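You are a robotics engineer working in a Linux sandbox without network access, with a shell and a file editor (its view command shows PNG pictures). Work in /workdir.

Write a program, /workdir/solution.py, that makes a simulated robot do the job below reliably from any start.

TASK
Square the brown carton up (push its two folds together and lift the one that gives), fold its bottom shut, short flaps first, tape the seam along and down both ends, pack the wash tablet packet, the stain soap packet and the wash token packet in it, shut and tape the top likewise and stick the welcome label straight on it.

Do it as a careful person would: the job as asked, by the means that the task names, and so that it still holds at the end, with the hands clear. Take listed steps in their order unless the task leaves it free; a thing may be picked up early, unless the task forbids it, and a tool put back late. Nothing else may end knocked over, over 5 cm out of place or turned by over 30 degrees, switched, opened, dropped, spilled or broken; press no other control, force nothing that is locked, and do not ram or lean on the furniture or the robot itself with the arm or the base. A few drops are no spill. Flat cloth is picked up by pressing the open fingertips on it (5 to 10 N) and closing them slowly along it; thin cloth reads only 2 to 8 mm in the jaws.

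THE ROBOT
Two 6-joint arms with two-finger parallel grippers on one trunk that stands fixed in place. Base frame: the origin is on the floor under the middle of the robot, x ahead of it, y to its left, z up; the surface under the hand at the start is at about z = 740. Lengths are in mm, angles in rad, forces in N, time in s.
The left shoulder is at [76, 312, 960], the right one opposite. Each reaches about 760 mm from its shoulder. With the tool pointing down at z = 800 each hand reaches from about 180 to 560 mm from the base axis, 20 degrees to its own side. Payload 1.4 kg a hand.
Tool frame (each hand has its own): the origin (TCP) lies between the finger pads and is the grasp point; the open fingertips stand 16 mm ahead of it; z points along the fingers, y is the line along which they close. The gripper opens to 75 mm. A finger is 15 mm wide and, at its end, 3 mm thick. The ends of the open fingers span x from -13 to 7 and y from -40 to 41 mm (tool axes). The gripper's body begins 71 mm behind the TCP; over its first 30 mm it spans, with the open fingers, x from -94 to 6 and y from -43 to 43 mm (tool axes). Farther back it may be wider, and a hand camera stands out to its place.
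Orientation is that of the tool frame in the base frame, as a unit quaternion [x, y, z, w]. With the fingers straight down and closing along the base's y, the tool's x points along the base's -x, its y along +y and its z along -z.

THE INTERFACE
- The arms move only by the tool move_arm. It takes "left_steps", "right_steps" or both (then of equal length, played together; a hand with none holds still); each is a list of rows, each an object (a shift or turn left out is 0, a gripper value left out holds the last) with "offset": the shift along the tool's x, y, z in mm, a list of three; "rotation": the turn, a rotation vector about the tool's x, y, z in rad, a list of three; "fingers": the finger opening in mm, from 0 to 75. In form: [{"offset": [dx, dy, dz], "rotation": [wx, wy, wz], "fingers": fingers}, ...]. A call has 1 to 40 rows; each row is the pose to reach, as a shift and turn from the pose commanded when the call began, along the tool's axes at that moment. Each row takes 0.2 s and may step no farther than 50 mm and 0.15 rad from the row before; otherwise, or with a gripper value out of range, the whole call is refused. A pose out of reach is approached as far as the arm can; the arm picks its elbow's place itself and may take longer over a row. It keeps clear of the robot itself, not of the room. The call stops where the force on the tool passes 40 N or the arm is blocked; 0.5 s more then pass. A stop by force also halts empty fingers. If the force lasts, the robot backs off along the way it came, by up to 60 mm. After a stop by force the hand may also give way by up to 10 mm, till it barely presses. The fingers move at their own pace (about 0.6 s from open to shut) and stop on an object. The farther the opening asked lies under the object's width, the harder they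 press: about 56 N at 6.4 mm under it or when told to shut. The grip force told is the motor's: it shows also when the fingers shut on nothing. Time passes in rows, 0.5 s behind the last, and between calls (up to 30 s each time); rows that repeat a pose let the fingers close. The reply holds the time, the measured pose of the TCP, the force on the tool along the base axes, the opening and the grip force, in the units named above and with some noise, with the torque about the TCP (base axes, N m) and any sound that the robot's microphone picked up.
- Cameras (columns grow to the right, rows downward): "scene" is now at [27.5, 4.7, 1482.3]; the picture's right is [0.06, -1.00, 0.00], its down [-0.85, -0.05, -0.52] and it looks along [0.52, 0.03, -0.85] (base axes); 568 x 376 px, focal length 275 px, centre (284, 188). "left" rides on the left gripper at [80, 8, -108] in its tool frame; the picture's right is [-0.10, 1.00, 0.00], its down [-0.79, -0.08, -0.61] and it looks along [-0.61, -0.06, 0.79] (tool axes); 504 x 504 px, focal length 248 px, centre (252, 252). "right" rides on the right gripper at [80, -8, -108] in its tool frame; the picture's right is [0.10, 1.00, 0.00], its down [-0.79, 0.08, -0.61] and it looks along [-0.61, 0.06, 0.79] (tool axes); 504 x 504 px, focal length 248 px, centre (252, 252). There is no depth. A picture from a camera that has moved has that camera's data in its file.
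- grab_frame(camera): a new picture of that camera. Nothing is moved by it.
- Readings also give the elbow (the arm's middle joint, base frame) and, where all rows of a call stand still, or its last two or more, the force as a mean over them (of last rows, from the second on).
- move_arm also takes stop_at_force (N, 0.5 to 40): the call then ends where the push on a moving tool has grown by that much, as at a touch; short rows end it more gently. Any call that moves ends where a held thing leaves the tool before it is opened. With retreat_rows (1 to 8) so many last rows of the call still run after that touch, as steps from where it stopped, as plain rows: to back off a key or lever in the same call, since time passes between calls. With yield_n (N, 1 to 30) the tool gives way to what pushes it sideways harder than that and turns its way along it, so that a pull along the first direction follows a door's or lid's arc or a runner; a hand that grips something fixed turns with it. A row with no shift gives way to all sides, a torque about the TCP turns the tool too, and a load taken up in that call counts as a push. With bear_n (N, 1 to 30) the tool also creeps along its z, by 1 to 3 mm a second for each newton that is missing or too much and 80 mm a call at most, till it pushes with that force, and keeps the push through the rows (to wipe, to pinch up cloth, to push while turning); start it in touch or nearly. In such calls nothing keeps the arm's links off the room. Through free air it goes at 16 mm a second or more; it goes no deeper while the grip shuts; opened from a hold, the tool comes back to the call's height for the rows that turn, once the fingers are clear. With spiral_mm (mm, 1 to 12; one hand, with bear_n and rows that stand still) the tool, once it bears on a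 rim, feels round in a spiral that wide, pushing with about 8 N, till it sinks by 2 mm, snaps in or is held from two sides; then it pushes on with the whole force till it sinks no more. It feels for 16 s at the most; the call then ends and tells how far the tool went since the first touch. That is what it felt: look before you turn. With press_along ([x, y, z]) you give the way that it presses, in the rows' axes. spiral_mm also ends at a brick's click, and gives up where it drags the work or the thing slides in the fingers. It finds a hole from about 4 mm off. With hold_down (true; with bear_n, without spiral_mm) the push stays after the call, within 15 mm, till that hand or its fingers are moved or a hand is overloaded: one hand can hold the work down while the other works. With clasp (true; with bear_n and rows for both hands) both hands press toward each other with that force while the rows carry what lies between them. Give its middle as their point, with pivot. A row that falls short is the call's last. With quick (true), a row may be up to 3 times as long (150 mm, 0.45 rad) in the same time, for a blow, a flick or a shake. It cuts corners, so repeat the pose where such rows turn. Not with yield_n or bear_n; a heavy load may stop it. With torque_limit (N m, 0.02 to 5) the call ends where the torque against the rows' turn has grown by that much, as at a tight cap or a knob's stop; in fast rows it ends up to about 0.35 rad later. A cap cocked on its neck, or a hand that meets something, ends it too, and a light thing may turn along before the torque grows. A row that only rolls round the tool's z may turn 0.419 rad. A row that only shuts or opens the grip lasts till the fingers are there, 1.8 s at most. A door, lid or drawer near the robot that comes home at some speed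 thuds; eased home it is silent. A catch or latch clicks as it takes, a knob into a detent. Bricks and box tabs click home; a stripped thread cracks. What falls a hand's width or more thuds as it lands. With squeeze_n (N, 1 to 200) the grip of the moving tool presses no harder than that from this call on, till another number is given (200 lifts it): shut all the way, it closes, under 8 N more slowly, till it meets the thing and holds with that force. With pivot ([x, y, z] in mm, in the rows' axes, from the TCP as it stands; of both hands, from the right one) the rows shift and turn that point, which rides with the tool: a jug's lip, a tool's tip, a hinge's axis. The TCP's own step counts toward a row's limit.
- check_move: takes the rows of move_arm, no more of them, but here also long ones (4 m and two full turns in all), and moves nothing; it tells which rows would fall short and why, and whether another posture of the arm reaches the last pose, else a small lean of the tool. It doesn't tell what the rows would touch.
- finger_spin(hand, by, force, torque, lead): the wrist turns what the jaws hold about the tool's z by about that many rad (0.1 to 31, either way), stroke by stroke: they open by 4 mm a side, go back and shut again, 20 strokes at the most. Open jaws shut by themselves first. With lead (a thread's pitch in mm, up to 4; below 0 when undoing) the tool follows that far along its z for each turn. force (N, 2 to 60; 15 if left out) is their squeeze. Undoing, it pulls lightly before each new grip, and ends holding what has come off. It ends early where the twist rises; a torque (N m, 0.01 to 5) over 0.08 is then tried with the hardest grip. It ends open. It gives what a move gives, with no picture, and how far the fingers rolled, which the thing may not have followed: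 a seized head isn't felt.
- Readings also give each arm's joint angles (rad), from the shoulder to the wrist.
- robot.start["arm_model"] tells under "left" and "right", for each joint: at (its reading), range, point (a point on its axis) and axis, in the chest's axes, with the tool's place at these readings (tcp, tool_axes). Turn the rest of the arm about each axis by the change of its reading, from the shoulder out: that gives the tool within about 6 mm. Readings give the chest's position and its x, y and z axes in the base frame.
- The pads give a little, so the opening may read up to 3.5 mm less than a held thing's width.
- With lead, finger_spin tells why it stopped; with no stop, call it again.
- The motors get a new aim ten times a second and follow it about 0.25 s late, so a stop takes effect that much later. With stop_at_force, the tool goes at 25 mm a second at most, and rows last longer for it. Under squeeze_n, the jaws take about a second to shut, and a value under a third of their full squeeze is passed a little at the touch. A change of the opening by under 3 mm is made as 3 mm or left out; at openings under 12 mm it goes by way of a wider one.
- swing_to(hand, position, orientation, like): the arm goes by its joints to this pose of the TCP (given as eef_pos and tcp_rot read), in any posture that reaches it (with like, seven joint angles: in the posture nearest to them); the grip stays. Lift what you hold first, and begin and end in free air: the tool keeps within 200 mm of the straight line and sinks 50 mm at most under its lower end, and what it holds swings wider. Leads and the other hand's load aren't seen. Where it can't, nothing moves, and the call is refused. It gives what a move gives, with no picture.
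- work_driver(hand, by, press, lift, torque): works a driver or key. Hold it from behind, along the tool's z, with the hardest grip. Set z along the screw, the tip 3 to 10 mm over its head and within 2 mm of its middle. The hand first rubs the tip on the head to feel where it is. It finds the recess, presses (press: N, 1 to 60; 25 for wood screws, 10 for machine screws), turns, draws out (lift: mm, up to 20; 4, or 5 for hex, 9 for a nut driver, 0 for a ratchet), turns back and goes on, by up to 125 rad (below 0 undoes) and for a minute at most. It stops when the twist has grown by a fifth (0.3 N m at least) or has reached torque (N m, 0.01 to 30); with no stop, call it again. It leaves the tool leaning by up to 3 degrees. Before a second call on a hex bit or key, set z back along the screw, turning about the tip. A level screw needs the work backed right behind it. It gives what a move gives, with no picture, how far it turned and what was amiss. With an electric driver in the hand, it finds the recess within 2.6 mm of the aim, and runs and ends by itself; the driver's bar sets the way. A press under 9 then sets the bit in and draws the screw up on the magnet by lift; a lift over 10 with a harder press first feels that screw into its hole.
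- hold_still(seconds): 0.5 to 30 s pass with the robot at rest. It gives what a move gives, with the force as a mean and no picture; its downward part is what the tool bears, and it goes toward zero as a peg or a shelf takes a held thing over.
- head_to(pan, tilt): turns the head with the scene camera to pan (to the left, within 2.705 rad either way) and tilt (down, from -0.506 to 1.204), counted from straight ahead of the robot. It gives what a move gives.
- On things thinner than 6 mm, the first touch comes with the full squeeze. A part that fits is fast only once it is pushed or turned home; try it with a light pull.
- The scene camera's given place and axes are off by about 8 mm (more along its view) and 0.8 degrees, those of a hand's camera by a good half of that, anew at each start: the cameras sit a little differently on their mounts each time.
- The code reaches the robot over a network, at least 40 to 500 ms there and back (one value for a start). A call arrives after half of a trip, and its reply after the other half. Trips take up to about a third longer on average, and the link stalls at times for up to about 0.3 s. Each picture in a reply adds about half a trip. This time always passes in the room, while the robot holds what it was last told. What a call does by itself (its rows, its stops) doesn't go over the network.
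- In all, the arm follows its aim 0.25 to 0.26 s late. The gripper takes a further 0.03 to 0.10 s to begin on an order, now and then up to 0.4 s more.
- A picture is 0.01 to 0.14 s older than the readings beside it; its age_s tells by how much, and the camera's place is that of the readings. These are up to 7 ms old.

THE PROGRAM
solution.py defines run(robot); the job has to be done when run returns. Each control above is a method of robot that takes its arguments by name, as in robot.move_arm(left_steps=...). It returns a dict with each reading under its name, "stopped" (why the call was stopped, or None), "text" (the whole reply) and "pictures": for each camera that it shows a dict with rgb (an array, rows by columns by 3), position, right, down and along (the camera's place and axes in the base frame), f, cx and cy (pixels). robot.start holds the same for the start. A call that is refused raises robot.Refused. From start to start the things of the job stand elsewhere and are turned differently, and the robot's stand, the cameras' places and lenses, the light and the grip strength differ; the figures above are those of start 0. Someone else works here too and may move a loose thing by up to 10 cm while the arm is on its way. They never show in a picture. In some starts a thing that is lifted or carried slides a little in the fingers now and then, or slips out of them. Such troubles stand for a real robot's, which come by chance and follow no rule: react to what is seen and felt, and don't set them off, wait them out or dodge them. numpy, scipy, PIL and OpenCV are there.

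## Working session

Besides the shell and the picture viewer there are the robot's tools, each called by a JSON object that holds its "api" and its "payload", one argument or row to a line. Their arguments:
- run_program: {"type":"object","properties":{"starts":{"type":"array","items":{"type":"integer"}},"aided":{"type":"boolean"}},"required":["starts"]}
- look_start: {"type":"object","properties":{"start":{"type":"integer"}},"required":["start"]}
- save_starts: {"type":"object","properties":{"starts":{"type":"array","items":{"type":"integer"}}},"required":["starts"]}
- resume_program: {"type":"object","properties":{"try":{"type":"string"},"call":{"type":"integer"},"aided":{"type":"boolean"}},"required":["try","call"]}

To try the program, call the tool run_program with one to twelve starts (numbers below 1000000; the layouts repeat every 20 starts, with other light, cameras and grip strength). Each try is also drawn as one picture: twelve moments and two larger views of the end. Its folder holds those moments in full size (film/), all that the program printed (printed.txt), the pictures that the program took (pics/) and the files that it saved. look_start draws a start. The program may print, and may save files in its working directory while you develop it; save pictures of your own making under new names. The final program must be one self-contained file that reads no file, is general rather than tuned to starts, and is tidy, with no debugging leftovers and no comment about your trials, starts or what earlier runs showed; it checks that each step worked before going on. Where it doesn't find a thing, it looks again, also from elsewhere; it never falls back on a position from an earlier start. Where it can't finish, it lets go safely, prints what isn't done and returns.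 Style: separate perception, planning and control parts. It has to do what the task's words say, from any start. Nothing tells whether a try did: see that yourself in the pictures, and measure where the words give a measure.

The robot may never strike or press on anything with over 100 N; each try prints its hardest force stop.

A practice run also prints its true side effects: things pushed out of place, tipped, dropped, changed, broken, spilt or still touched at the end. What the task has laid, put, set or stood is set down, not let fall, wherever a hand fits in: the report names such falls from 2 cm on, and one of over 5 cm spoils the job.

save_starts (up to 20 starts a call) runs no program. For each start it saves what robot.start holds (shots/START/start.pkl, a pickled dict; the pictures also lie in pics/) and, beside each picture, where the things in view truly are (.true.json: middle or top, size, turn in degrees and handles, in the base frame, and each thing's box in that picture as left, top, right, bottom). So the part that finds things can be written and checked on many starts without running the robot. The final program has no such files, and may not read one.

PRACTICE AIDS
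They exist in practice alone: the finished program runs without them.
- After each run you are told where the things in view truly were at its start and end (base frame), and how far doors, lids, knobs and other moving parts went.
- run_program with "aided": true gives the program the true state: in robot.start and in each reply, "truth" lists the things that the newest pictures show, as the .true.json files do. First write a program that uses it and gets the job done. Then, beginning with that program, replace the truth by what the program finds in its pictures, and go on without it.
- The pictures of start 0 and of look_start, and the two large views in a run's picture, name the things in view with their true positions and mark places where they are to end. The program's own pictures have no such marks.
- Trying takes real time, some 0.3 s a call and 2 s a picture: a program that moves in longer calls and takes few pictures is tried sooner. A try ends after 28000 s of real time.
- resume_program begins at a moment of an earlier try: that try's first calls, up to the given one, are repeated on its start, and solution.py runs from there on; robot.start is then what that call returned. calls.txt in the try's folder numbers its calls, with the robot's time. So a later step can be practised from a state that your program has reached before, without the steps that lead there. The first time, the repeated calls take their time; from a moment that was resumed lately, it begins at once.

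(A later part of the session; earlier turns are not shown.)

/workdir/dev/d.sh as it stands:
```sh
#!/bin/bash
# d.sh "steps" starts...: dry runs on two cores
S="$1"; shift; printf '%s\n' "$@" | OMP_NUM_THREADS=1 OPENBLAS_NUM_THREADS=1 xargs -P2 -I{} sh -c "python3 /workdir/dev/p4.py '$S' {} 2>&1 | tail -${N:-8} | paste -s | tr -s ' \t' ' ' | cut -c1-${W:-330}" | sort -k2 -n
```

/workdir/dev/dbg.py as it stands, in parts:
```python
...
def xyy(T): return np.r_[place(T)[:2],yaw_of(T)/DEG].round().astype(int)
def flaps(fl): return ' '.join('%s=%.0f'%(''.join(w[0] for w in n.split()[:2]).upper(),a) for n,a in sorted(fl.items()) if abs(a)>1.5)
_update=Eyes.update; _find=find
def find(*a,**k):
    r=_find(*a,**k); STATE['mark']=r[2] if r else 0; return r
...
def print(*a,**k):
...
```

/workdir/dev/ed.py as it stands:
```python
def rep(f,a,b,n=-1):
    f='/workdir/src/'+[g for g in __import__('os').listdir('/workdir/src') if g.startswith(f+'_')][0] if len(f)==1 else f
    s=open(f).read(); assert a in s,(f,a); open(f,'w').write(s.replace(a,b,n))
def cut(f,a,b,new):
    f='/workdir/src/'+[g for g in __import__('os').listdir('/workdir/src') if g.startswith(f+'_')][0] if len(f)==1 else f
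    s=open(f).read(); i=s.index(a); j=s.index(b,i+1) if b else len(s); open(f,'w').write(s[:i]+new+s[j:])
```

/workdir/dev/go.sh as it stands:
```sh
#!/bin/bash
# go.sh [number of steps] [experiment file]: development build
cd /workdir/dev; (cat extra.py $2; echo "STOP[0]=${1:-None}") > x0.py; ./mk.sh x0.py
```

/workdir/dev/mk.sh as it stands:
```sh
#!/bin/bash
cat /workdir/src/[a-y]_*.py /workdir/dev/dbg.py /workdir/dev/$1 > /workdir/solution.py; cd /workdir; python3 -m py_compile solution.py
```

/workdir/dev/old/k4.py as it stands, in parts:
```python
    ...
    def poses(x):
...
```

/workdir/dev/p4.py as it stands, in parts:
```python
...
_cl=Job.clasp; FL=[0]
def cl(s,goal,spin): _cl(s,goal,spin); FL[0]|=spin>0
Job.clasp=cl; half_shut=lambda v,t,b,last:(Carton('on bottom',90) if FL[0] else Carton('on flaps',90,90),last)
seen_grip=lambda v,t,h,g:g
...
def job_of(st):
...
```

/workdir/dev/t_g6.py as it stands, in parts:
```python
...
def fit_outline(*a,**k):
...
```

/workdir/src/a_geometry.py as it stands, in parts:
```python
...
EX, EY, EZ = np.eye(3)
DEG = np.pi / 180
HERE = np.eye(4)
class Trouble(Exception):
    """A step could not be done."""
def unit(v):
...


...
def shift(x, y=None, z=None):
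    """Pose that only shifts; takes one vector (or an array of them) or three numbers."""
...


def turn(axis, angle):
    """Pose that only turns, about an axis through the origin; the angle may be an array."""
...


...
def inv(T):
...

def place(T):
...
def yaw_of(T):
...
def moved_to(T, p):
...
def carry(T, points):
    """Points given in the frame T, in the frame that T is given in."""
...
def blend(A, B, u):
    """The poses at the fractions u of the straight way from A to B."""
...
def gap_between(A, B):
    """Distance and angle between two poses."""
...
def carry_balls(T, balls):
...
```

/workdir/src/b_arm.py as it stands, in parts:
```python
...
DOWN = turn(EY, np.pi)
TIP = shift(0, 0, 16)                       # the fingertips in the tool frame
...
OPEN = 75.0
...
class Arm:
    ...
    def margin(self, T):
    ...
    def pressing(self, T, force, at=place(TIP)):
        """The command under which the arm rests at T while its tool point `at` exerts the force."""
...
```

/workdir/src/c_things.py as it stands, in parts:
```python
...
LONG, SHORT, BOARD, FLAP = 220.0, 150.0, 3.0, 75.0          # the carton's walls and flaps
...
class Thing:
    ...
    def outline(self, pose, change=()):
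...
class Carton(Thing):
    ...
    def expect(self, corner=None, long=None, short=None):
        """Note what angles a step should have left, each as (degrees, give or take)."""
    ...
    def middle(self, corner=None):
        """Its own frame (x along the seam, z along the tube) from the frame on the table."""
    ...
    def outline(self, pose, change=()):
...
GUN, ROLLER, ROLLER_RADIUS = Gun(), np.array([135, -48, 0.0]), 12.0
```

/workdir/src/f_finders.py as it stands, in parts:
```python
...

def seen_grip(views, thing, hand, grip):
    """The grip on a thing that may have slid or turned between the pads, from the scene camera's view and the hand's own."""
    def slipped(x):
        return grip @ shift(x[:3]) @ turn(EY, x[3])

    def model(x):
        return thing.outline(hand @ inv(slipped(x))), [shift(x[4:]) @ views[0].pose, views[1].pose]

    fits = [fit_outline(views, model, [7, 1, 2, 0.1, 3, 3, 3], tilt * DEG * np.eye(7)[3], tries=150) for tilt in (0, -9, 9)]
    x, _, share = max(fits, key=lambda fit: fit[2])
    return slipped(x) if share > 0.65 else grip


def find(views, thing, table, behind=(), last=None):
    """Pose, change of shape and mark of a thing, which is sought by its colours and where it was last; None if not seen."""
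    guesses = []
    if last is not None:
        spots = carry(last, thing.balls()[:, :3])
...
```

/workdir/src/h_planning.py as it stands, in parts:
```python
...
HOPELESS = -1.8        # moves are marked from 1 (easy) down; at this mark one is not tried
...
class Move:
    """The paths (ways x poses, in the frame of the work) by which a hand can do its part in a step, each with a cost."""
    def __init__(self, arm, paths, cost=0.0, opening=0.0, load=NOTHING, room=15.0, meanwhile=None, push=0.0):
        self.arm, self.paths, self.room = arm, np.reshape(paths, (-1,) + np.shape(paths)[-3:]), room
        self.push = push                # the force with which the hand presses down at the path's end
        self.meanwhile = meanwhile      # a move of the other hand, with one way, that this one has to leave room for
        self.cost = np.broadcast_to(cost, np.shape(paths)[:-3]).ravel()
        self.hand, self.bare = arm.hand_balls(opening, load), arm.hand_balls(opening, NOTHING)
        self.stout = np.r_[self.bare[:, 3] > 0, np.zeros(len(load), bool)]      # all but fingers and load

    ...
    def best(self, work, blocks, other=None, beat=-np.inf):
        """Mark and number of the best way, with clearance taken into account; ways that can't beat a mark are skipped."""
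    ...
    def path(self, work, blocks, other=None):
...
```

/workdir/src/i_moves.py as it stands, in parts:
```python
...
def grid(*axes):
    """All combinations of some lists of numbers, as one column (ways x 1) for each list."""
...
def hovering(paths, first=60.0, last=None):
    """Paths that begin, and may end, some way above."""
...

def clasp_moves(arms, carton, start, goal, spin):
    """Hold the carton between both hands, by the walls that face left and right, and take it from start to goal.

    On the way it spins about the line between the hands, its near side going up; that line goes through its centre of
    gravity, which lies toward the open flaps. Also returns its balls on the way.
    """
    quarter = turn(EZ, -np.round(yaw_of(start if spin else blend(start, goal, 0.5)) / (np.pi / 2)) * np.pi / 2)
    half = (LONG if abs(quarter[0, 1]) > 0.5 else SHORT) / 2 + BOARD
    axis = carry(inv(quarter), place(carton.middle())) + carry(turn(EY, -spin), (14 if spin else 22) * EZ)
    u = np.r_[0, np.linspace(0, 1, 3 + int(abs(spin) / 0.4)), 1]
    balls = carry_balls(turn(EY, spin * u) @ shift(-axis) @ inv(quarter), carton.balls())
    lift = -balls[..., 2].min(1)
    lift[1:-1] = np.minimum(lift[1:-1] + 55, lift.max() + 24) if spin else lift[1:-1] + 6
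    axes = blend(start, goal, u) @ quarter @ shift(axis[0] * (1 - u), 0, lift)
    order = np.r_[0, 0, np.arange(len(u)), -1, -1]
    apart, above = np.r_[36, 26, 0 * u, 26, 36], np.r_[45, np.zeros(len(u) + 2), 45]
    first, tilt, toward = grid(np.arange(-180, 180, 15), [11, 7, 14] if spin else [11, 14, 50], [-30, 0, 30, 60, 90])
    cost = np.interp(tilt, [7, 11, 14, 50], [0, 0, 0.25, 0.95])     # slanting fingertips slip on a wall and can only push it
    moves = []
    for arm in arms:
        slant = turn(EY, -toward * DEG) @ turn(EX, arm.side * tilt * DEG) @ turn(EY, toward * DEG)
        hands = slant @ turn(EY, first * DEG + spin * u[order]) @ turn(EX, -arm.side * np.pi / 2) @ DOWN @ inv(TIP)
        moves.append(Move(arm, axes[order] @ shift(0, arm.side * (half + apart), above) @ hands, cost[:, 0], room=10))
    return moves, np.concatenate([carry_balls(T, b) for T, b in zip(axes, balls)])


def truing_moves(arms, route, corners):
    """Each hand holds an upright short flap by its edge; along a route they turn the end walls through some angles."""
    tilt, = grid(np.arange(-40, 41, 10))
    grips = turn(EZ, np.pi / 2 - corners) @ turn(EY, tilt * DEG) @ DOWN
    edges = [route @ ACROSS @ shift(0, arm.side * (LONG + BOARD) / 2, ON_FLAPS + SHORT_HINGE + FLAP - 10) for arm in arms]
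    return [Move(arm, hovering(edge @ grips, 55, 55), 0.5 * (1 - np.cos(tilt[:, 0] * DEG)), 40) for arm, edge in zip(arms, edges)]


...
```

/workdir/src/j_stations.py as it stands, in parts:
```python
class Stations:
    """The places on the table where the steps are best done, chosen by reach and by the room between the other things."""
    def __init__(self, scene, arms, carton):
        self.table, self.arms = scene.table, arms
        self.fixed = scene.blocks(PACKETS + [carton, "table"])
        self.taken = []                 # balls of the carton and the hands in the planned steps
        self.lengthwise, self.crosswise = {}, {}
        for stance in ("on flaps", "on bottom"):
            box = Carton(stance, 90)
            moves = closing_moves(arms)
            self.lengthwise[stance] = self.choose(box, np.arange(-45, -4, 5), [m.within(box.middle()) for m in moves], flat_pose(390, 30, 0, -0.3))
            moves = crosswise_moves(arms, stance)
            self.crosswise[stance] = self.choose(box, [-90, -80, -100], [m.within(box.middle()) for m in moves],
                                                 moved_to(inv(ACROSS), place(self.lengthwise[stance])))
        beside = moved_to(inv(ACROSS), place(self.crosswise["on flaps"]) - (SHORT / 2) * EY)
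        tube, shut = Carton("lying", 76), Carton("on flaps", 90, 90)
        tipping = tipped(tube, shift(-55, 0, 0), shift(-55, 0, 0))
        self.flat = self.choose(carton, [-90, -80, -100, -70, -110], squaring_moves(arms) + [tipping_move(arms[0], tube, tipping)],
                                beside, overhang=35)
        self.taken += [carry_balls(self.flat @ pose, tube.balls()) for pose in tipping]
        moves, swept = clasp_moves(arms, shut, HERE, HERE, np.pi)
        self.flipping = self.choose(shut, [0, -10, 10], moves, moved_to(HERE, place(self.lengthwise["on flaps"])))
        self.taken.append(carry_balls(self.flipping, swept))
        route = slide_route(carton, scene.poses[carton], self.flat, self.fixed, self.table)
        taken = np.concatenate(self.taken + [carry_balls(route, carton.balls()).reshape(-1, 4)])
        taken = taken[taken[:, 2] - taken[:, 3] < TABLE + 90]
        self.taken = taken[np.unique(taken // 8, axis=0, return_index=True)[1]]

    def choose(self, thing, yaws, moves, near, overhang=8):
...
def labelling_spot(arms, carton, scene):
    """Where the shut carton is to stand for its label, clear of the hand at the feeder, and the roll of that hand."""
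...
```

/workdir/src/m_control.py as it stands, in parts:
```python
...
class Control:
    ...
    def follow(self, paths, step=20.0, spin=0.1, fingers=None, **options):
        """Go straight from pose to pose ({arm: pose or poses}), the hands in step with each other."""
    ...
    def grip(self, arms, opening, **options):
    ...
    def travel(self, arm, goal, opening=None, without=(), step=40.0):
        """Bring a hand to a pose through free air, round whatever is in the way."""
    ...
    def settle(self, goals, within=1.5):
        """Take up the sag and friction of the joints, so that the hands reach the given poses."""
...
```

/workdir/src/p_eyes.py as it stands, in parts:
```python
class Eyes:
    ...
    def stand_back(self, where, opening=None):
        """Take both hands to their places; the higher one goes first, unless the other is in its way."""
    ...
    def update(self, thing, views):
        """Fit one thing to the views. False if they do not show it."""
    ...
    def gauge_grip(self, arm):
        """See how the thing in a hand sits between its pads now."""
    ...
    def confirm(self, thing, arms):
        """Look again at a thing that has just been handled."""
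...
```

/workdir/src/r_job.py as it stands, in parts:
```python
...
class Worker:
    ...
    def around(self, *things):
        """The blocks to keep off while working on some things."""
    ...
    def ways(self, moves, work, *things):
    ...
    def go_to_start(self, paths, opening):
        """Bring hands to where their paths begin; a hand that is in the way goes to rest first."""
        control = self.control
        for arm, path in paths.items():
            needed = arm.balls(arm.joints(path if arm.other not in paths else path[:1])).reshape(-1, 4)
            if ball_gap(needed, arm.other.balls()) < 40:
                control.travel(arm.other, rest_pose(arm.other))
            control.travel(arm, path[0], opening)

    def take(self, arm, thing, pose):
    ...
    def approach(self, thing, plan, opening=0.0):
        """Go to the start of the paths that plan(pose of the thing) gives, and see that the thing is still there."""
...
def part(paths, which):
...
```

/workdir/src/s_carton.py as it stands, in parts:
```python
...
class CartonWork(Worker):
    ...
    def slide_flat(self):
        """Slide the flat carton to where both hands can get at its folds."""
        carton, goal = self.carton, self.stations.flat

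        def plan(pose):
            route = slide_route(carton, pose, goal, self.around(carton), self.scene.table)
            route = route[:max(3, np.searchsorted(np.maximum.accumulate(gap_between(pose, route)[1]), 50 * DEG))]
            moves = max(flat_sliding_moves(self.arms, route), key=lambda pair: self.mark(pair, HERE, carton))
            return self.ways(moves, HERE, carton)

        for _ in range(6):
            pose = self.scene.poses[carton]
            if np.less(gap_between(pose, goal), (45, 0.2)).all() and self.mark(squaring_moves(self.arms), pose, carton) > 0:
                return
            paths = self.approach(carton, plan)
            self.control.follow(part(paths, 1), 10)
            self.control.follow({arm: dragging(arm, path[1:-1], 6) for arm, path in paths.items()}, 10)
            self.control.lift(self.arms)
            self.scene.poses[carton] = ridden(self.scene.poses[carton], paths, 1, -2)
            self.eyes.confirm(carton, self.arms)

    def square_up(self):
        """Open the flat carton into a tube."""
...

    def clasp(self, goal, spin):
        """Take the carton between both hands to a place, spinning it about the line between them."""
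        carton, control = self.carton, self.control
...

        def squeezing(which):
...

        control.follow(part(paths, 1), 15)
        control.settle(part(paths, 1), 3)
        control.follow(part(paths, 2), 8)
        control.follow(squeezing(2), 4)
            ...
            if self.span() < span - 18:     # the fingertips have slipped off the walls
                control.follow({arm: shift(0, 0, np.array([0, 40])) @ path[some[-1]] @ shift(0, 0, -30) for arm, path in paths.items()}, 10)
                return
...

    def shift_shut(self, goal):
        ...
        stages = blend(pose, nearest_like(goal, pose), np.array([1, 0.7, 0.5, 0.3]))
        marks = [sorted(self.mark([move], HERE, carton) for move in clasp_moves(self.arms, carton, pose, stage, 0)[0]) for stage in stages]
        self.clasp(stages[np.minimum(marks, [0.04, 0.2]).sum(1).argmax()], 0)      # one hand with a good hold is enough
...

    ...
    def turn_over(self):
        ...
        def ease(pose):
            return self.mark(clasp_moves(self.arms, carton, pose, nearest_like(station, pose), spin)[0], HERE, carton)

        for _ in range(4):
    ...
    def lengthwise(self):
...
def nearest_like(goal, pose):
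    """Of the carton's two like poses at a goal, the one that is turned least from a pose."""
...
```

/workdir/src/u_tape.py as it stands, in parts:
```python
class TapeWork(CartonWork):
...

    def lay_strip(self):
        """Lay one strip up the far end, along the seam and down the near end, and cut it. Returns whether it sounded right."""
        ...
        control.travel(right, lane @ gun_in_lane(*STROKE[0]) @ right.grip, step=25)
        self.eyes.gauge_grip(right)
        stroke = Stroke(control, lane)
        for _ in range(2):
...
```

```bash
cd /workdir/dev; python3 - <<'E'
from ed import *
cut('f','def seen_grip(','def find(','''def seen_grip(views, thing, hand, grip):
    """The grip on a thing that may have slid or turned between the pads, from the scene camera's view and the hand's own."""
    def fit(tilt):
        def slipped(x):
            return grip @ shift(x[:3]) @ turn(EY, tilt + x[3])

        def model(x):
            return thing.outline(hand @ inv(slipped(x))), [shift(x[4:]) @ views[0].pose, views[1].pose]

        x, _, share = fit_outline(views, model, [7, 1, 2, 0.1, 3, 3, 3], tries=150)
        return share - abs(tilt) / 8, slipped(x)

    mark, seen = max(map(fit, np.array([0, -6, 6, -14, 14, -23, 23, -32, 32]) * DEG), key=lambda found: found[0])
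    return seen if mark > 0.58 else grip


''')
rep('u','''        self.eyes.gauge_grip(right)
''','''        self.check_grip()
''')
rep('u','''    def lay_strip(self):''','''    def check_grip(self):
        """Allow for a little sliding of the gun in the fingers; after more, it has to be laid down and taken anew."""
        arm, meant = self.right, self.right.grip
        self.eyes.gauge_grip(arm)
        if gap_between(meant, arm.grip)[1] > 11 * DEG:
            if arm.margin(hovering(self.taken_from[GUN][-1] @ arm.grip[None], 70)).min() < 0.1:
                arm.grip = blend(meant, arm.grip, 0.3)
            raise Trouble("the tape gun has slid in the fingers")

    def lay_strip(self):''')
cut('i','def clasp_moves(','def truing_moves','''class Clasp:
    """Holding the carton between both hands, by the walls that face left and right, and taking it from start to goal.

    On the way it may spin about the line between the hands, its near side going up; that line then goes through its
    centre of gravity, which lies toward the open flaps.
    """

    def __init__(self, carton, start, goal, spin=0.0):
        quarter = turn(EZ, -np.round(yaw_of(start if spin else blend(start, goal, 0.5)) / (np.pi / 2)) * np.pi / 2)
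        half = (LONG if abs(quarter[0, 1]) > 0.5 else SHORT) / 2 + BOARD
        axis = carry(inv(quarter), place(carton.middle())) + carry(turn(EY, -spin), (14 if spin else 20) * EZ)
        u = np.r_[0, np.linspace(0, 1, 3 + int(abs(spin) / 0.4)), 1]
        balls = carry_balls(turn(EY, spin * u) @ shift(-axis) @ inv(quarter), carton.balls())
        lift = -balls[..., 2].min(1)
        lift[1:-1] = np.minimum(lift[1:-1] + 55, lift.max() + 24) if spin else lift[1:-1] + 6
        axes = blend(start, goal, u) @ quarter @ shift(axis[0] * (1 - u), 0, lift)
        order = np.r_[0, 0, np.arange(len(u)), -1, -1]
        self.axes = shift(0, 0, np.r_[45, np.zeros(len(u) + 2), 45]) @ axes[order]
        self.apart, self.spins = half + np.r_[36, 26, 0 * u, 26, 36], spin * u[order]
        self.swept = np.concatenate([carry_balls(T, b) for T, b in zip(axes, balls)])

    def paths(self, arm, roll, tilt, toward):
        """A hand's paths, by its roll, its tilt off the wall's normal and the way of that tilt (degrees; 0 is up)."""
        slant = turn(EY, -toward * DEG) @ turn(EX, arm.side * tilt * DEG) @ turn(EY, toward * DEG)
        hands = slant @ turn(EY, roll * DEG + self.spins) @ turn(EX, -arm.side * np.pi / 2) @ DOWN @ inv(TIP)
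        return self.axes @ shift(0, arm.side * self.apart, 0) @ hands

    def holding_move(self, arm):
        """Shut fingertips hold on a wall if they meet it nearly square."""
        roll, tilt, toward = grid(np.arange(-180, 180, 15), [11, 7, 14], [-30, 0, 30, 60, 90])
        return Move(arm, self.paths(arm, roll, tilt, toward), 0.25 * (tilt[:, 0] > 11), room=10)

    def shoving_move(self, arm):
        """Slanting fingertips slip on a wall, but two of them, far apart, can push it and turn it."""
        tilt, = grid([50, 40, 60, 30])
        return Move(arm, self.paths(arm, 90, tilt, 0 * tilt), 0.8 + np.abs(tilt[:, 0] - 50) / 200, OPEN, room=10)


''')
rep('j','''        moves, swept = clasp_moves(arms, shut, HERE, HERE, np.pi)
        self.flipping = self.choose(shut, [0, -10, 10], moves, moved_to(HERE, place(self.lengthwise["on flaps"])))
        self.taken.append(carry_balls(self.flipping, swept))
''','''        flip = Clasp(shut, HERE, HERE, np.pi)
        self.flipping = self.choose(shut, [0, -10, 10], [flip.holding_move(arm) for arm in arms], moved_to(HERE, place(self.lengthwise["on flaps"])))
        self.taken.append(carry_balls(self.flipping, flip.swept))
''')
rep('h','''        self.push = push     ''','''        self.opening = opening
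        self.push = push     ''')
rep('r','''            control.travel(arm, path[0], opening)
''','''            control.travel(arm, path[0], opening[arm] if isinstance(opening, dict) else opening)
''')
cut('s','''    def clasp(self''','''        control.follow(part(paths, 1), 15)
        control.settle(part(paths, 1), 3)
        control.follow(part(paths, 2), 8)''','''    def clasping(self, start, goal, spin=0.0):
        """Each hand's mark and move for taking the carton from start to goal."""
        clasp = Clasp(self.carton, start, goal, spin)
        kinds = [clasp.holding_move] if spin else [clasp.holding_move, clasp.shoving_move]
        marked = [[(self.mark([move], HERE, self.carton), move) for move in (kind(arm) for kind in kinds)] for arm in self.arms]
        return zip(*(max(options, key=lambda option: option[0]) for options in marked))

    def clasp(self, goal, spin=0.0):
        """Take the carton between both hands to a place, spinning it about the line between them."""
        carton, control, openings = self.carton, self.control, {}

        def plan(pose):
            _, moves = self.clasping(pose, goal, spin)
            openings.update({move.arm: move.opening for move in moves})
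            return self.ways(moves, HERE, carton)

        def pressed(arm, which, force):
            tips = [place(paths[hand][which] @ TIP) for hand in (arm, arm.other)]
            return arm.pressing(paths[arm][which], force * unit(tips[1] - tips[0]) + EZ)

        def squeezing(which):
            return {arm: pressed(arm, which, squeeze) for arm in self.arms}

        paths = self.approach(carton, plan, openings)
        give = max(gap_between(pressed(arm, np.s_[:], 9), path)[0].max() for arm, path in paths.items())
        squeeze = 9 if spin else 9 * min(1, 50 / give)      # the robot halts an arm that trails its command too far
''')
cut('s','''        marks = [sorted(self.mark''','''        self.eyes.confirm(carton, self.arms)

    def stand_up''','''        marks = [sorted(next(self.clasping(pose, stage))) for stage in stages]
        self.clasp(stages[np.minimum(marks, [0.1, 0.3]).sum(1).argmax()])       # one hand with a good hold is enough
''')
rep('s','''            return self.mark(clasp_moves(self.arms, carton, pose, nearest_like(station, pose), spin)[0], HERE, carton)
''','''            return min(next(self.clasping(pose, nearest_like(station, pose), spin)))
''')
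rep('s','path[some[-1]] @ shift(0, 0, -30) for','shift(0, arm.side * 30, 0) @ path[some[-1]] for')
E
sed -i 's/def cl(s,goal,spin)/def cl(s,goal,spin=0.)/' p4.py
cat > t_cl.py <<'E'
import sys; sys.argv=['x']; __name__='x'
exec(open('p4.py').read())
def desc(J,c,a,b,spin):
    out=[]
    for mark,m in zip(*J.clasping(a,b,spin)):
        w=m.best(HERE,J.around(c))[1]; P=m.paths[w]; d=unit(-m.arm.side*a[:3,1]); give=gap_between(m.arm.pressing(P,9*d),P)[0].max()
        out.append('%s %.2f %s g%.0f'%(m.arm.name[0],mark,'OPEN%d x%.1f'%(w,P[2][2,0]) if m.opening else 'shut',give))
    return ' '.join(out)
for st in map(int,os.environ['S'].split()):
    try: J=job_of(st)
    except FileNotFoundError: print(st,'no data'); continue
    J.eyes.stand_back(rest_pose,OPEN)
    c=J.carton; J.stations=S=Stations(J.scene,J.arms,c)
    for p in PACKETS: J.scene.poses.pop(p,None)
    c.stance='on flaps'; c.expect(corner=(90,1),long=(90,1),short=(90,1)); a=J.scene.poses[c]=S.lengthwise['on flaps']; f=S.flipping
    print(st,'len',xyy(a),'flip',xyy(f),'| at',desc(J,c,f,f,np.pi),'| shift',desc(J,c,a,f,0))
    c.stance='on bottom'; a=J.scene.poses[c]=S.lengthwise['on bottom']
    spot,roll=labelling_spot(J.arms,c,J.scene); spot=nearest_like(spot,a)
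    print('    len',xyy(a),'label',xyy(spot),*['| '+desc(J,c,p,q,0) for p,q in [(a,spot),(blend(a,spot,.5),spot),(a@turn(EZ,-.25),a)]],flush=True)
E
(S="19 8 11" OMP_NUM_THREADS=1 python3 t_cl.py > /tmp/o1 2>&1 &  S="12 16 18" OMP_NUM_THREADS=1 python3 t_cl.py > /tmp/o2 2>&1; wait); cat /tmp/o1 /tmp/o2 | cut -c1-250
```

```text
19 len [386  30 -15] flip [326 -15 -10] | at l -0.12 shut g0 r -0.17 shut g0 | shift l 0.14 OPEN0 x0.6 g0 r 0.86 shut g0
    len [410  90 -20] label [410  90  15] | l -0.13 OPEN0 x0.6 g0 r 0.35 shut g0 | l 0.36 shut g0 r 0.49 shut g0 | l -inf shut g0 r -inf shut g0
8 len [422  30 -20] flip [434  15   0] | at l 0.41 shut g0 r 0.36 shut g0 | shift l -0.56 OPEN2 x0.5 g0 r 0.72 shut g0
    len [434  90 -20] label [434  90  15] | l -0.34 OPEN2 x0.5 g0 r 0.52 shut g0 | l 0.36 shut g0 r 0.52 shut g0 | l -inf shut g0 r 0.04 shut g0
11 len [386  30 -15] flip [482  75  10] | at l 0.48 shut g0 r 0.49 shut g0 | shift l 0.08 OPEN0 x0.6 g0 r 0.57 shut g0
    len [434  90 -20] label [482 -15  15] | l -inf shut g0 r -inf shut g0 | l 0.53 shut g0 r -0.52 OPEN0 x0.6 g0 | l -inf shut g0 r 0.04 shut g0
12 len [386  30 -15] flip [386  30   0] | at l 0.07 shut g0 r 0.60 shut g0 | shift l 0.14 OPEN0 x0.6 g0 r 0.85 shut g0
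    len [386 150 -10] label [386 150  15] | l 0.20 OPEN0 x0.6 g0 r 0.67 shut g0 | l 0.20 OPEN0 x0.6 g0 r 0.91 shut g0 | l -0.19 OPEN2 x0.5 g0 r 0.30 shut g0
16 len [386  30 -15] flip [470  90  10] | at l 0.36 shut g0 r 0.42 shut g0 | shift l 0.14 OPEN0 x0.6 g0 r 0.66 shut g0
    len [434  90 -20] label [434  90  15] | l -0.34 OPEN2 x0.5 g0 r 0.52 shut g0 | l 0.36 shut g0 r 0.52 shut g0 | l -inf shut g0 r 0.04 shut g0
18 len [386  30 -15] flip [434   0   0] | at l 0.48 shut g0 r 0.48 shut g0 | shift l 0.02 OPEN0 x0.6 g0 r 0.61 shut g0
    len [434  90 -20] label [434  90  15] | l -0.34 OPEN2 x0.5 g0 r 0.52 shut g0 | l 0.36 shut g0 r 0.52 shut g0 | l -inf shut g0 r 0.04 shut g0
```

```bash
cd /workdir/dev; python3 - <<'E'
from ed import *
rep('i','''        tilt, = grid([50, 40, 60, 30])
        return Move(arm, self.paths(arm, 90, tilt, 0 * tilt), 0.8 + np.abs(tilt[:, 0] - 50) / 200, OPEN, room=10)''','''        tilt, toward = grid([50, 40, 60, 30, 70], [0, 15, 30, 45, -15])
        return Move(arm, self.paths(arm, 90 - toward, tilt, toward), 0.75 + (np.abs(tilt - 50) + np.abs(toward))[:, 0] / 300, OPEN, room=10)''')
E
sed -i "s/^exec(open('p4.py').read())/exec(open('p4.py').read().replace('Arm.pressing=lambda','zz=lambda'))/" t_cl.py
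(S="19 8 11" OMP_NUM_THREADS=1 python3 t_cl.py > /tmp/o1 2>&1 &  S="12 16" OMP_NUM_THREADS=1 python3 t_cl.py > /tmp/o2 2>&1; wait); cat /tmp/o1 /tmp/o2 | cut -c1-250
```

```text
19 len [386  30 -15] flip [326 -15 -10] | at l -0.12 shut g24 r -0.17 shut g20 | shift l 0.20 OPEN1 x0.6 g31 r 0.86 shut g14
    len [410  90 -20] label [410  90  15] | l -0.03 OPEN7 x0.7 g38 r 0.35 shut g21 | l 0.36 shut g19 r 0.49 shut g19 | l 0.17 OPEN11 x0.5 g44 r -inf shut g41
8 len [422  30 -20] flip [434  15   0] | at l 0.41 shut g27 r 0.36 shut g28 | shift l 0.18 OPEN1 x0.6 g37 r 0.72 shut g28
    len [434  90 -20] label [434  90  15] | l -0.05 OPEN7 x0.7 g39 r 0.52 shut g25 | l 0.36 shut g20 r 0.52 shut g27 | l 0.13 OPEN21 x0.3 g51 r 0.04 shut g40
11 len [386  30 -15] flip [482  75  10] | at l 0.48 shut g28 r 0.49 shut g37 | shift l 0.14 OPEN6 x0.7 g35 r 0.57 shut g25
    len [434  90 -20] label [482 -15  15] | l -0.76 OPEN3 x0.5 g49 r -inf shut g30 | l 0.53 shut g25 r -0.26 OPEN3 x0.5 g38 | l 0.13 OPEN21 x0.3 g51 r 0.04 shut g40
12 len [386  30 -15] flip [386  30   0] | at l 0.07 shut g23 r 0.60 shut g24 | shift l 0.20 OPEN1 x0.6 g32 r 0.85 shut g22
    len [386 150 -10] label [386 150  15] | l 0.25 OPEN0 x0.6 g33 r 0.67 shut g25 | l 0.25 OPEN0 x0.6 g27 r 0.91 shut g30 | l 0.20 OPEN1 x0.6 g37 r 0.30 shut g39
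16 len [386  30 -15] flip [470  90  10] | at l 0.36 shut g27 r 0.42 shut g38 | shift l 0.20 OPEN1 x0.6 g38 r 0.66 shut g25
    len [434  90 -20] label [434  90  15] | l -0.05 OPEN7 x0.7 g39 r 0.52 shut g25 | l 0.36 shut g20 r 0.52 shut g27 | l 0.13 OPEN21 x0.3 g51 r 0.04 shut g40
```

```bash
cd /workdir/dev; python3 - <<'E'
from ed import *
rep('s','min(1, 50 / give)','min(1, 45 / give)')
rep('s','''        marks = [sorted(next(self.clasping(pose, stage))) for stage in stages]
        self.clasp(stages[np.minimum(marks, [0.1, 0.3]).sum(1).argmax()])       # one hand with a good hold is enough
        self.eyes.confirm(carton, self.arms)
''','''        marks = np.array([sorted(next(self.clasping(pose, stage))) for stage in stages])
        best = np.minimum(marks, [0.0, 0.3]).sum(1).argmax()        # one hand with a good hold is enough
        if marks[best, 0] > HOPELESS:
            self.clasp(stages[best])
            self.eyes.confirm(carton, self.arms)
''')
E
./go.sh; N=4 W=400 ./d.sh 20 19 11
```

```text
== 11 make room 30s [380 420 154] [500 420 119] [260 420 138] gun [ 494 -508 1] [ 495 -500 46] calls 453
== 19 make room 27s [495 314 84] [323 448 150] [420 400 176] gun [ 335 -413 14] [ 345 -425 44] calls 438
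```

{"api": "run_program", "payload": {
  "starts": [25,26,27,28,29,30],
  "aided": true
}}

```text
start 25: the program ran to its end; ended at 1513 s after 984 calls; force stops 0; side effects: none; picture: runs/106_start25/film.png
truly, at the start (base frame, mm): brown carton middle [345.0, 70.0, 742.0], turned -90.0 degrees; wash tablet packet middle [429.0, 314.0, 758.0], turned -83.0 degrees; brown carton inside top [300.0, 70.0, 818.0], turned -90.0 degrees; stain soap packet middle [321.0, 269.0, 755.0], turned 101.0 degrees; wash token packet middle [545.0, 335.0, 755.0], turned 8.0 degrees; welcome label middle [440.0, -285.0, 815.0], turned -90.0 degrees; red tape gun middle [354.0, -438.0, 769.0], turned -2.0 degrees; label feeder middle [466.0, -285.0, 777.0], turned -90.0 degrees; brown carton left wall middle [345.0, 105.0, 748.0], turned to 2.0 degrees (shut 90.0, open 0.0); brown carton left bottom flap middle [260.0, 105.0, 748.0], turned to 0.0 degrees (shut 90.0, open 0.0); brown carton left top flap middle [430.0, 105.0, 748.0], turned to 0.0 degrees (shut 90.0, open 0.0); brown carton front bottom flap middle [256.0, 70.0, 742.0], turned to 0.0 degrees (shut 90.0, open 0.0); brown carton front top flap middle [434.0, 70.0, 742.0], turned to 0.0 degrees (shut 90.0, open 0.0); brown carton right bottom flap middle [260.0, -115.0, 744.0], turned to -0.0 degrees (shut 90.0, open 0.0); brown carton right wall middle [345.0, -115.0, 744.0], turned to 2.0 degrees (shut 90.0, open 0.0); brown carton right top flap middle [430.0, -115.0, 744.0], turned to -0.0 degrees (shut 90.0, open 0.0)
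truly, at the end (base frame, mm): brown carton middle [366.0, 159.0, 792.0], turned 30.0 degrees; welcome label middle [352.0, -288.0, 740.0], turned -91.0 degrees; red tape gun middle [361.0, -437.0, 769.0], turned -3.0 degrees; label feeder middle [466.0, -285.0, 777.0], turned -90.0 degrees; brown carton front top flap middle [385.0, 126.0, 843.0], turned to 90.3 degrees (shut 90.0, open 0.0); brown carton right top flap middle [472.0, 130.0, 839.0], turned to 90.7 degrees (shut 90.0, open 0.0); brown carton right wall middle [504.0, 150.0, 792.0], turned to 87.4 degrees (shut 90.0, open 0.0)
truly, parts that move: brown carton left wall turns from 90 (shut) to 0 (open) degrees: 2 at the start, 2 to 135 on the way, 87.4 at the end; brown carton left bottom flap turns from 90 (shut) to 0 (open) degrees: 0 at the start, -0.3 to 168 on the way, 89.8 at the end; brown carton left top flap turns from 90 (shut) to 0 (open) degrees: 0 at the start, 0 to 163.8 on the way, 91.8 at the end; brown carton front bottom flap turns from 90 (shut) to 0 (open) degrees: 0 at the start, -0.6 to 90.4 on the way, 90 at the end; brown carton front top flap turns from 90 (shut) to 0 (open) degrees: 0 at the start, -2.2 to 90.4 on the way, 90.3 at the end; brown carton right bottom flap turns from 90 (shut) to 0 (open) degrees: -0 at the start, -0.4 to 166.2 on the way, 89.7 at the end; brown carton right wall turns from 90 (shut) to 0 (open) degrees: 2 at the start, 2 to 135 on the way, 87.4 at the end; brown carton right top flap turns from 90 (shut) to 0 (open) degrees: -0 at the start, -0.1 to 164.2 on the way, 90.7 at the end
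Trouble (stick the label on): the label has stayed on its feeder.
Trouble (stick the label on): the label is not on the carton.
Trouble (stick the label on): the label is not on the carton.
Trouble (stick the label on): the label is not on the carton.
Not done: stick the label on

start 26: the program ran to its end; ended at 1347 s after 825 calls; force stops 0; side effects: none; picture: runs/106_start26/film.png
truly, at the start (base frame, mm): brown carton middle [282.0, 65.0, 742.0], turned -63.0 degrees; wash tablet packet middle [458.0, 297.0, 758.0], turned -94.0 degrees; brown carton inside top [242.0, 45.0, 818.0], turned -63.0 degrees; stain soap packet middle [273.0, 295.0, 755.0], turned -131.0 degrees; wash token packet middle [517.0, 146.0, 755.0], turned -36.0 degrees; welcome label middle [402.0, -262.0, 815.0], turned -114.0 degrees; brown carton back bottom flap middle [270.0, -108.0, 751.0], turned to 0.0 degrees (shut 90.0, open 0.0); brown carton back wall middle [349.0, -69.0, 751.0], turned to 178.0 degrees (shut 90.0, open 0.0); brown carton front bottom flap middle [202.0, 25.0, 742.0], turned to 0.0 degrees (shut 90.0, open 0.0); brown carton left bottom flap middle [190.0, 59.0, 748.0], turned to 0.0 degrees (shut 90.0, open 0.0); brown carton left wall middle [266.0, 97.0, 748.0], turned to 2.0 degrees (shut 90.0, open 0.0); brown carton back top flap middle [428.0, -29.0, 751.0], turned to 0.0 degrees (shut 90.0, open 0.0); brown carton front top flap middle [361.0, 105.0, 742.0], turned to 0.0 degrees (shut 90.0, open 0.0); brown carton left top flap middle [342.0, 135.0, 748.0], turned to 0.0 degrees (shut 90.0, open 0.0); label feeder middle [426.0, -272.0, 777.0], turned -114.0 degrees
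truly, at the end (base frame, mm): brown carton middle [384.0, 191.0, 792.0], turned 15.0 degrees; welcome label middle [394.0, 151.0, 845.0], turned -76.0 degrees; red tape gun middle [413.0, -442.0, 769.0], turned 0.0 degrees; label feeder middle [426.0, -272.0, 777.0], turned -114.0 degrees; brown carton front top flap middle [394.0, 154.0, 843.0], turned to 90.3 degrees (shut 90.0, open 0.0); brown carton left top flap middle [335.0, 100.0, 839.0], turned to 90.2 degrees (shut 90.0, open 0.0); brown carton back top flap middle [420.0, 81.0, 843.0], turned to 90.1 degrees (shut 90.0, open 0.0)
truly, parts that move: brown carton back bottom flap turns from 90 (shut) to 0 (open) degrees: 0 at the start, -2.1 to 90.4 on the way, 90 at the end; brown carton back wall turns from 90 (shut) to 0 (open) degrees: 178 at the start, 45 to 178 on the way, 92.6 at the end; brown carton front bottom flap turns from 90 (shut) to 0 (open) degrees: 0 at the start, 0 to 90.3 on the way, 90 at the end; brown carton left bottom flap turns from 90 (shut) to 0 (open) degrees: 0 at the start, -0.3 to 167.2 on the way, 89.8 at the end; brown carton left wall turns from 90 (shut) to 0 (open) degrees: 2 at the start, 2 to 135 on the way, 87.4 at the end; brown carton back top flap turns from 90 (shut) to 0 (open) degrees: 0 at the start, -2.4 to 90.3 on the way, 90.1 at the end; brown carton front top flap turns from 90 (shut) to 0 (open) degrees: 0 at the start, -2 to 90.3 on the way, 90.3 at the end; brown carton left top flap turns from 90 (shut) to 0 (open) degrees: 0 at the start, 0 to 166.1 on the way, 90.2 at the end
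Done.

start 27: the program ran to its end; ended at 1422 s after 784 calls; force stops 0; side effects: none; picture: runs/106_start27/film.png
truly, at the start (base frame, mm): brown carton middle [390.0, 8.0, 742.0], turned -74.0 degrees; wash tablet packet middle [590.0, 48.0, 758.0], turned -78.0 degrees; brown carton inside top [347.0, -4.0, 818.0], turned -74.0 degrees; stain soap packet middle [366.0, 242.0, 755.0], turned -95.0 degrees; wash token packet middle [494.0, 202.0, 755.0], turned 11.0 degrees; welcome label middle [596.0, -309.0, 815.0], turned -103.0 degrees; brown carton back bottom flap middle [346.0, -161.0, 751.0], turned to 0.0 degrees (shut 90.0, open 0.0); brown carton front bottom flap middle [305.0, -16.0, 742.0], turned to 0.0 degrees (shut 90.0, open 0.0); brown carton back wall middle [431.0, -136.0, 751.0], turned to 178.0 degrees (shut 90.0, open 0.0); brown carton left bottom flap middle [299.0, 18.0, 748.0], turned to 0.0 degrees (shut 90.0, open 0.0); brown carton left wall middle [381.0, 42.0, 748.0], turned to 2.0 degrees (shut 90.0, open 0.0); brown carton left top flap middle [462.0, 65.0, 748.0], turned to 0.0 degrees (shut 90.0, open 0.0); brown carton back top flap middle [517.0, -112.0, 751.0], turned to 0.0 degrees (shut 90.0, open 0.0); brown carton front top flap middle [476.0, 32.0, 742.0], turned to 0.0 degrees (shut 90.0, open 0.0); label feeder middle [622.0, -315.0, 777.0], turned -103.0 degrees
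truly, at the end (base frame, mm): brown carton middle [374.0, 164.0, 792.0], turned 13.0 degrees; welcome label middle [384.0, 123.0, 845.0], turned -78.0 degrees; red tape gun middle [451.0, -512.0, 769.0], turned 2.0 degrees; brown carton front top flap middle [383.0, 127.0, 843.0], turned to 90.3 degrees (shut 90.0, open 0.0); label feeder middle [622.0, -315.0, 777.0], turned -103.0 degrees; brown carton left top flap middle [322.0, 74.0, 837.0], turned to 93.0 degrees (shut 90.0, open 0.0)
truly, parts that move: brown carton back bottom flap turns from 90 (shut) to 0 (open) degrees: 0 at the start, -3.1 to 90.4 on the way, 90 at the end; brown carton front bottom flap turns from 90 (shut) to 0 (open) degrees: 0 at the start, -0.6 to 90.3 on the way, 90 at the end; brown carton back wall turns from 90 (shut) to 0 (open) degrees: 178 at the start, 45 to 178 on the way, 92.6 at the end; brown carton left bottom flap turns from 90 (shut) to 0 (open) degrees: 0 at the start, -0.2 to 168.7 on the way, 89.8 at the end; brown carton left wall turns from 90 (shut) to 0 (open) degrees: 2 at the start, 2 to 135 on the way, 87.4 at the end; brown carton left top flap turns from 90 (shut) to 0 (open) degrees: 0 at the start, 0 to 165 on the way, 93 at the end; brown carton back top flap turns from 90 (shut) to 0 (open) degrees: 0 at the start, -2.7 to 90.3 on the way, 90.1 at the end; brown carton front top flap turns from 90 (shut) to 0 (open) degrees: 0 at the start, -1.9 to 90.4 on the way, 90.3 at the end
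Done.

start 28: the program ran to its end; ended at 1343 s after 839 calls; force stops 0; side effects: none; picture: runs/106_start28/film.png
truly, at the start (base frame, mm): wash tablet packet middle [575.0, 414.0, 758.0], turned -31.0 degrees; brown carton inside top [431.0, 97.0, 818.0], turned -90.0 degrees; stain soap packet middle [348.0, 355.0, 755.0], turned 94.0 degrees; wash token packet middle [683.0, 122.0, 755.0], turned -36.0 degrees; welcome label middle [590.0, -235.0, 815.0], turned -90.0 degrees; brown carton back bottom flap middle [387.0, -53.0, 751.0], turned to 0.0 degrees (shut 90.0, open 0.0); brown carton left bottom flap middle [391.0, 132.0, 748.0], turned to 0.0 degrees (shut 90.0, open 0.0); brown carton front bottom flap middle [387.0, 97.0, 742.0], turned to 0.0 degrees (shut 90.0, open 0.0); brown carton back wall middle [476.0, -53.0, 751.0], turned to 178.0 degrees (shut 90.0, open 0.0); brown carton left wall middle [476.0, 132.0, 748.0], turned to 2.0 degrees (shut 90.0, open 0.0); brown carton left top flap middle [561.0, 132.0, 748.0], turned to 0.0 degrees (shut 90.0, open 0.0); brown carton back top flap middle [564.0, -53.0, 751.0], turned to 0.0 degrees (shut 90.0, open 0.0); label feeder middle [616.0, -235.0, 777.0], turned -90.0 degrees; red tape gun middle [504.0, -388.0, 769.0], turned -2.0 degrees
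truly, at the end (base frame, mm): welcome label middle [427.0, 140.0, 845.0], turned -74.0 degrees; red tape gun middle [503.0, -389.0, 769.0], turned -3.0 degrees; brown carton back top flap middle [425.0, 146.0, 843.0], turned to 90.3 degrees (shut 90.0, open 0.0); brown carton back wall middle [415.0, 182.0, 792.0], turned to 92.6 degrees (shut 90.0, open 0.0); brown carton right top flap middle [368.0, 91.0, 839.0], turned to 90.0 degrees (shut 90.0, open 0.0); brown carton front top flap middle [453.0, 73.0, 843.0], turned to 90.2 degrees (shut 90.0, open 0.0)
truly, parts that move: brown carton back bottom flap turns from 90 (shut) to 0 (open) degrees: 0 at the start, -4.4 to 90.3 on the way, 90 at the end; brown carton left bottom flap turns from 90 (shut) to 0 (open) degrees: 0 at the start, -0.5 to 163.4 on the way, 89.7 at the end; brown carton front bottom flap turns from 90 (shut) to 0 (open) degrees: 0 at the start, -1.5 to 90.3 on the way, 90 at the end; brown carton back wall turns from 90 (shut) to 0 (open) degrees: 178 at the start, 52.9 to 178 on the way, 92.6 at the end; brown carton left wall turns from 90 (shut) to 0 (open) degrees: 2 at the start, 2 to 127.1 on the way, 87.4 at the end; brown carton left top flap turns from 90 (shut) to 0 (open) degrees: 0 at the start, -5 to 164.2 on the way, 90 at the end; brown carton back top flap turns from 90 (shut) to 0 (open) degrees: 0 at the start, -1.7 to 90.3 on the way, 90.3 at the end; brown carton front top flap turns from 90 (shut) to 0 (open) degrees: 0 at the start, -2.4 to 90.3 on the way, 90.2 at the end
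Done.

start 29: the program ran to its end; ended at 1304 s after 803 calls; force stops 0; side effects: none; picture: runs/106_start29/film.png
truly, at the start (base frame, mm): brown carton middle [343.0, 38.0, 742.0], turned -77.0 degrees; wash tablet packet middle [454.0, 390.0, 758.0], turned 51.0 degrees; brown carton inside top [299.0, 29.0, 818.0], turned -77.0 degrees; stain soap packet middle [581.0, 218.0, 755.0], turned -74.0 degrees; wash token packet middle [429.0, 257.0, 755.0], turned 173.0 degrees; brown carton front bottom flap middle [256.0, 19.0, 742.0], turned to 0.0 degrees (shut 90.0, open 0.0); brown carton back bottom flap middle [289.0, -127.0, 751.0], turned to 0.0 degrees (shut 90.0, open 0.0); brown carton left bottom flap middle [252.0, 54.0, 748.0], turned to 0.0 degrees (shut 90.0, open 0.0); brown carton back wall middle [376.0, -108.0, 751.0], turned to 178.0 degrees (shut 90.0, open 0.0); brown carton left wall middle [335.0, 73.0, 748.0], turned to 2.0 degrees (shut 90.0, open 0.0); brown carton front top flap middle [429.0, 58.0, 742.0], turned to 0.0 degrees (shut 90.0, open 0.0); brown carton back top flap middle [462.0, -88.0, 751.0], turned to 0.0 degrees (shut 90.0, open 0.0); brown carton left top flap middle [418.0, 91.0, 748.0], turned to 0.0 degrees (shut 90.0, open 0.0); label feeder middle [601.0, -245.0, 777.0], turned -100.0 degrees
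truly, at the end (base frame, mm): brown carton middle [381.0, 129.0, 792.0], turned 14.0 degrees; welcome label middle [391.0, 87.0, 845.0], turned -76.0 degrees; red tape gun middle [458.0, -475.0, 769.0], turned -16.0 degrees; brown carton front top flap middle [390.0, 92.0, 843.0], turned to 90.3 degrees (shut 90.0, open 0.0); label feeder middle [601.0, -245.0, 777.0], turned -100.0 degrees
truly, parts that move: brown carton front bottom flap turns from 90 (shut) to 0 (open) degrees: 0 at the start, -0.4 to 90.3 on the way, 90 at the end; brown carton back bottom flap turns from 90 (shut) to 0 (open) degrees: 0 at the start, -3.2 to 90.4 on the way, 90 at the end; brown carton left bottom flap turns from 90 (shut) to 0 (open) degrees: 0 at the start, -0.4 to 169.8 on the way, 89.8 at the end; brown carton back wall turns from 90 (shut) to 0 (open) degrees: 178 at the start, 45 to 178 on the way, 92.6 at the end; brown carton left wall turns from 90 (shut) to 0 (open) degrees: 2 at the start, 2 to 135 on the way, 87.4 at the end; brown carton front top flap turns from 90 (shut) to 0 (open) degrees: 0 at the start, -2.2 to 90.4 on the way, 90.3 at the end; brown carton back top flap turns from 90 (shut) to 0 (open) degrees: 0 at the start, -2.3 to 90.3 on the way, 90.1 at the end; brown carton left top flap turns from 90 (shut) to 0 (open) degrees: 0 at the start, 0 to 165.7 on the way, 91.8 at the end
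Done.

start 30: the program ran to its end; ended at 1531 s after 873 calls; force stops 0; side effects: none; picture: runs/106_start30/film.png
truly, at the start (base frame, mm): brown carton middle [495.0, -30.0, 742.0], turned -90.0 degrees; wash tablet packet middle [522.0, 213.0, 758.0], turned -114.0 degrees; brown carton inside top [450.0, -30.0, 818.0], turned -90.0 degrees; stain soap packet middle [630.0, 168.0, 755.0], turned 88.0 degrees; wash token packet middle [678.0, 66.0, 755.0], turned 59.0 degrees; welcome label middle [590.0, -385.0, 815.0], turned -90.0 degrees; brown carton left bottom flap middle [410.0, 5.0, 748.0], turned to 0.0 degrees (shut 90.0, open 0.0); brown carton back bottom flap middle [406.0, -180.0, 751.0], turned to 0.0 degrees (shut 90.0, open 0.0); brown carton front bottom flap middle [406.0, -30.0, 742.0], turned to 0.0 degrees (shut 90.0, open 0.0); brown carton left wall middle [495.0, 5.0, 748.0], turned to 2.0 degrees (shut 90.0, open 0.0); brown carton back wall middle [495.0, -180.0, 751.0], turned to 178.0 degrees (shut 90.0, open 0.0); brown carton left top flap middle [580.0, 5.0, 748.0], turned to 0.0 degrees (shut 90.0, open 0.0); brown carton front top flap middle [584.0, -30.0, 742.0], turned to 0.0 degrees (shut 90.0, open 0.0); brown carton back top flap middle [584.0, -180.0, 751.0], turned to 0.0 degrees (shut 90.0, open 0.0)
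truly, at the end (base frame, mm): brown carton middle [414.0, 204.0, 792.0], turned 13.0 degrees; welcome label middle [440.0, 99.0, 845.0], turned -77.0 degrees; brown carton front top flap middle [422.0, 167.0, 843.0], turned to 90.3 degrees (shut 90.0, open 0.0); red tape gun middle [501.0, -540.0, 769.0], turned -2.0 degrees; brown carton left top flap middle [362.0, 115.0, 838.0], turned to 92.2 degrees (shut 90.0, open 0.0); label feeder middle [616.0, -385.0, 777.0], turned -90.0 degrees; brown carton back top flap middle [446.0, 93.0, 843.0], turned to 90.2 degrees (shut 90.0, open 0.0)
truly, parts that move: brown carton left bottom flap turns from 90 (shut) to 0 (open) degrees: 0 at the start, -0.5 to 163.3 on the way, 89.8 at the end; brown carton back bottom flap turns from 90 (shut) to 0 (open) degrees: 0 at the start, -1.3 to 90.3 on the way, 90 at the end; brown carton front bottom flap turns from 90 (shut) to 0 (open) degrees: 0 at the start, -0.7 to 90.3 on the way, 90 at the end; brown carton left wall turns from 90 (shut) to 0 (open) degrees: 2 at the start, 2 to 135 on the way, 87.4 at the end; brown carton back wall turns from 90 (shut) to 0 (open) degrees: 178 at the start, 45 to 178 on the way, 92.6 at the end; brown carton left top flap turns from 90 (shut) to 0 (open) degrees: 0 at the start, 0 to 165.5 on the way, 92.2 at the end; brown carton front top flap turns from 90 (shut) to 0 (open) degrees: 0 at the start, -2.1 to 90.4 on the way, 90.3 at the end; brown carton back top flap turns from 90 (shut) to 0 (open) degrees: 0 at the start, -1.4 to 90.3 on the way, 90.2 at the end
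Done.
```

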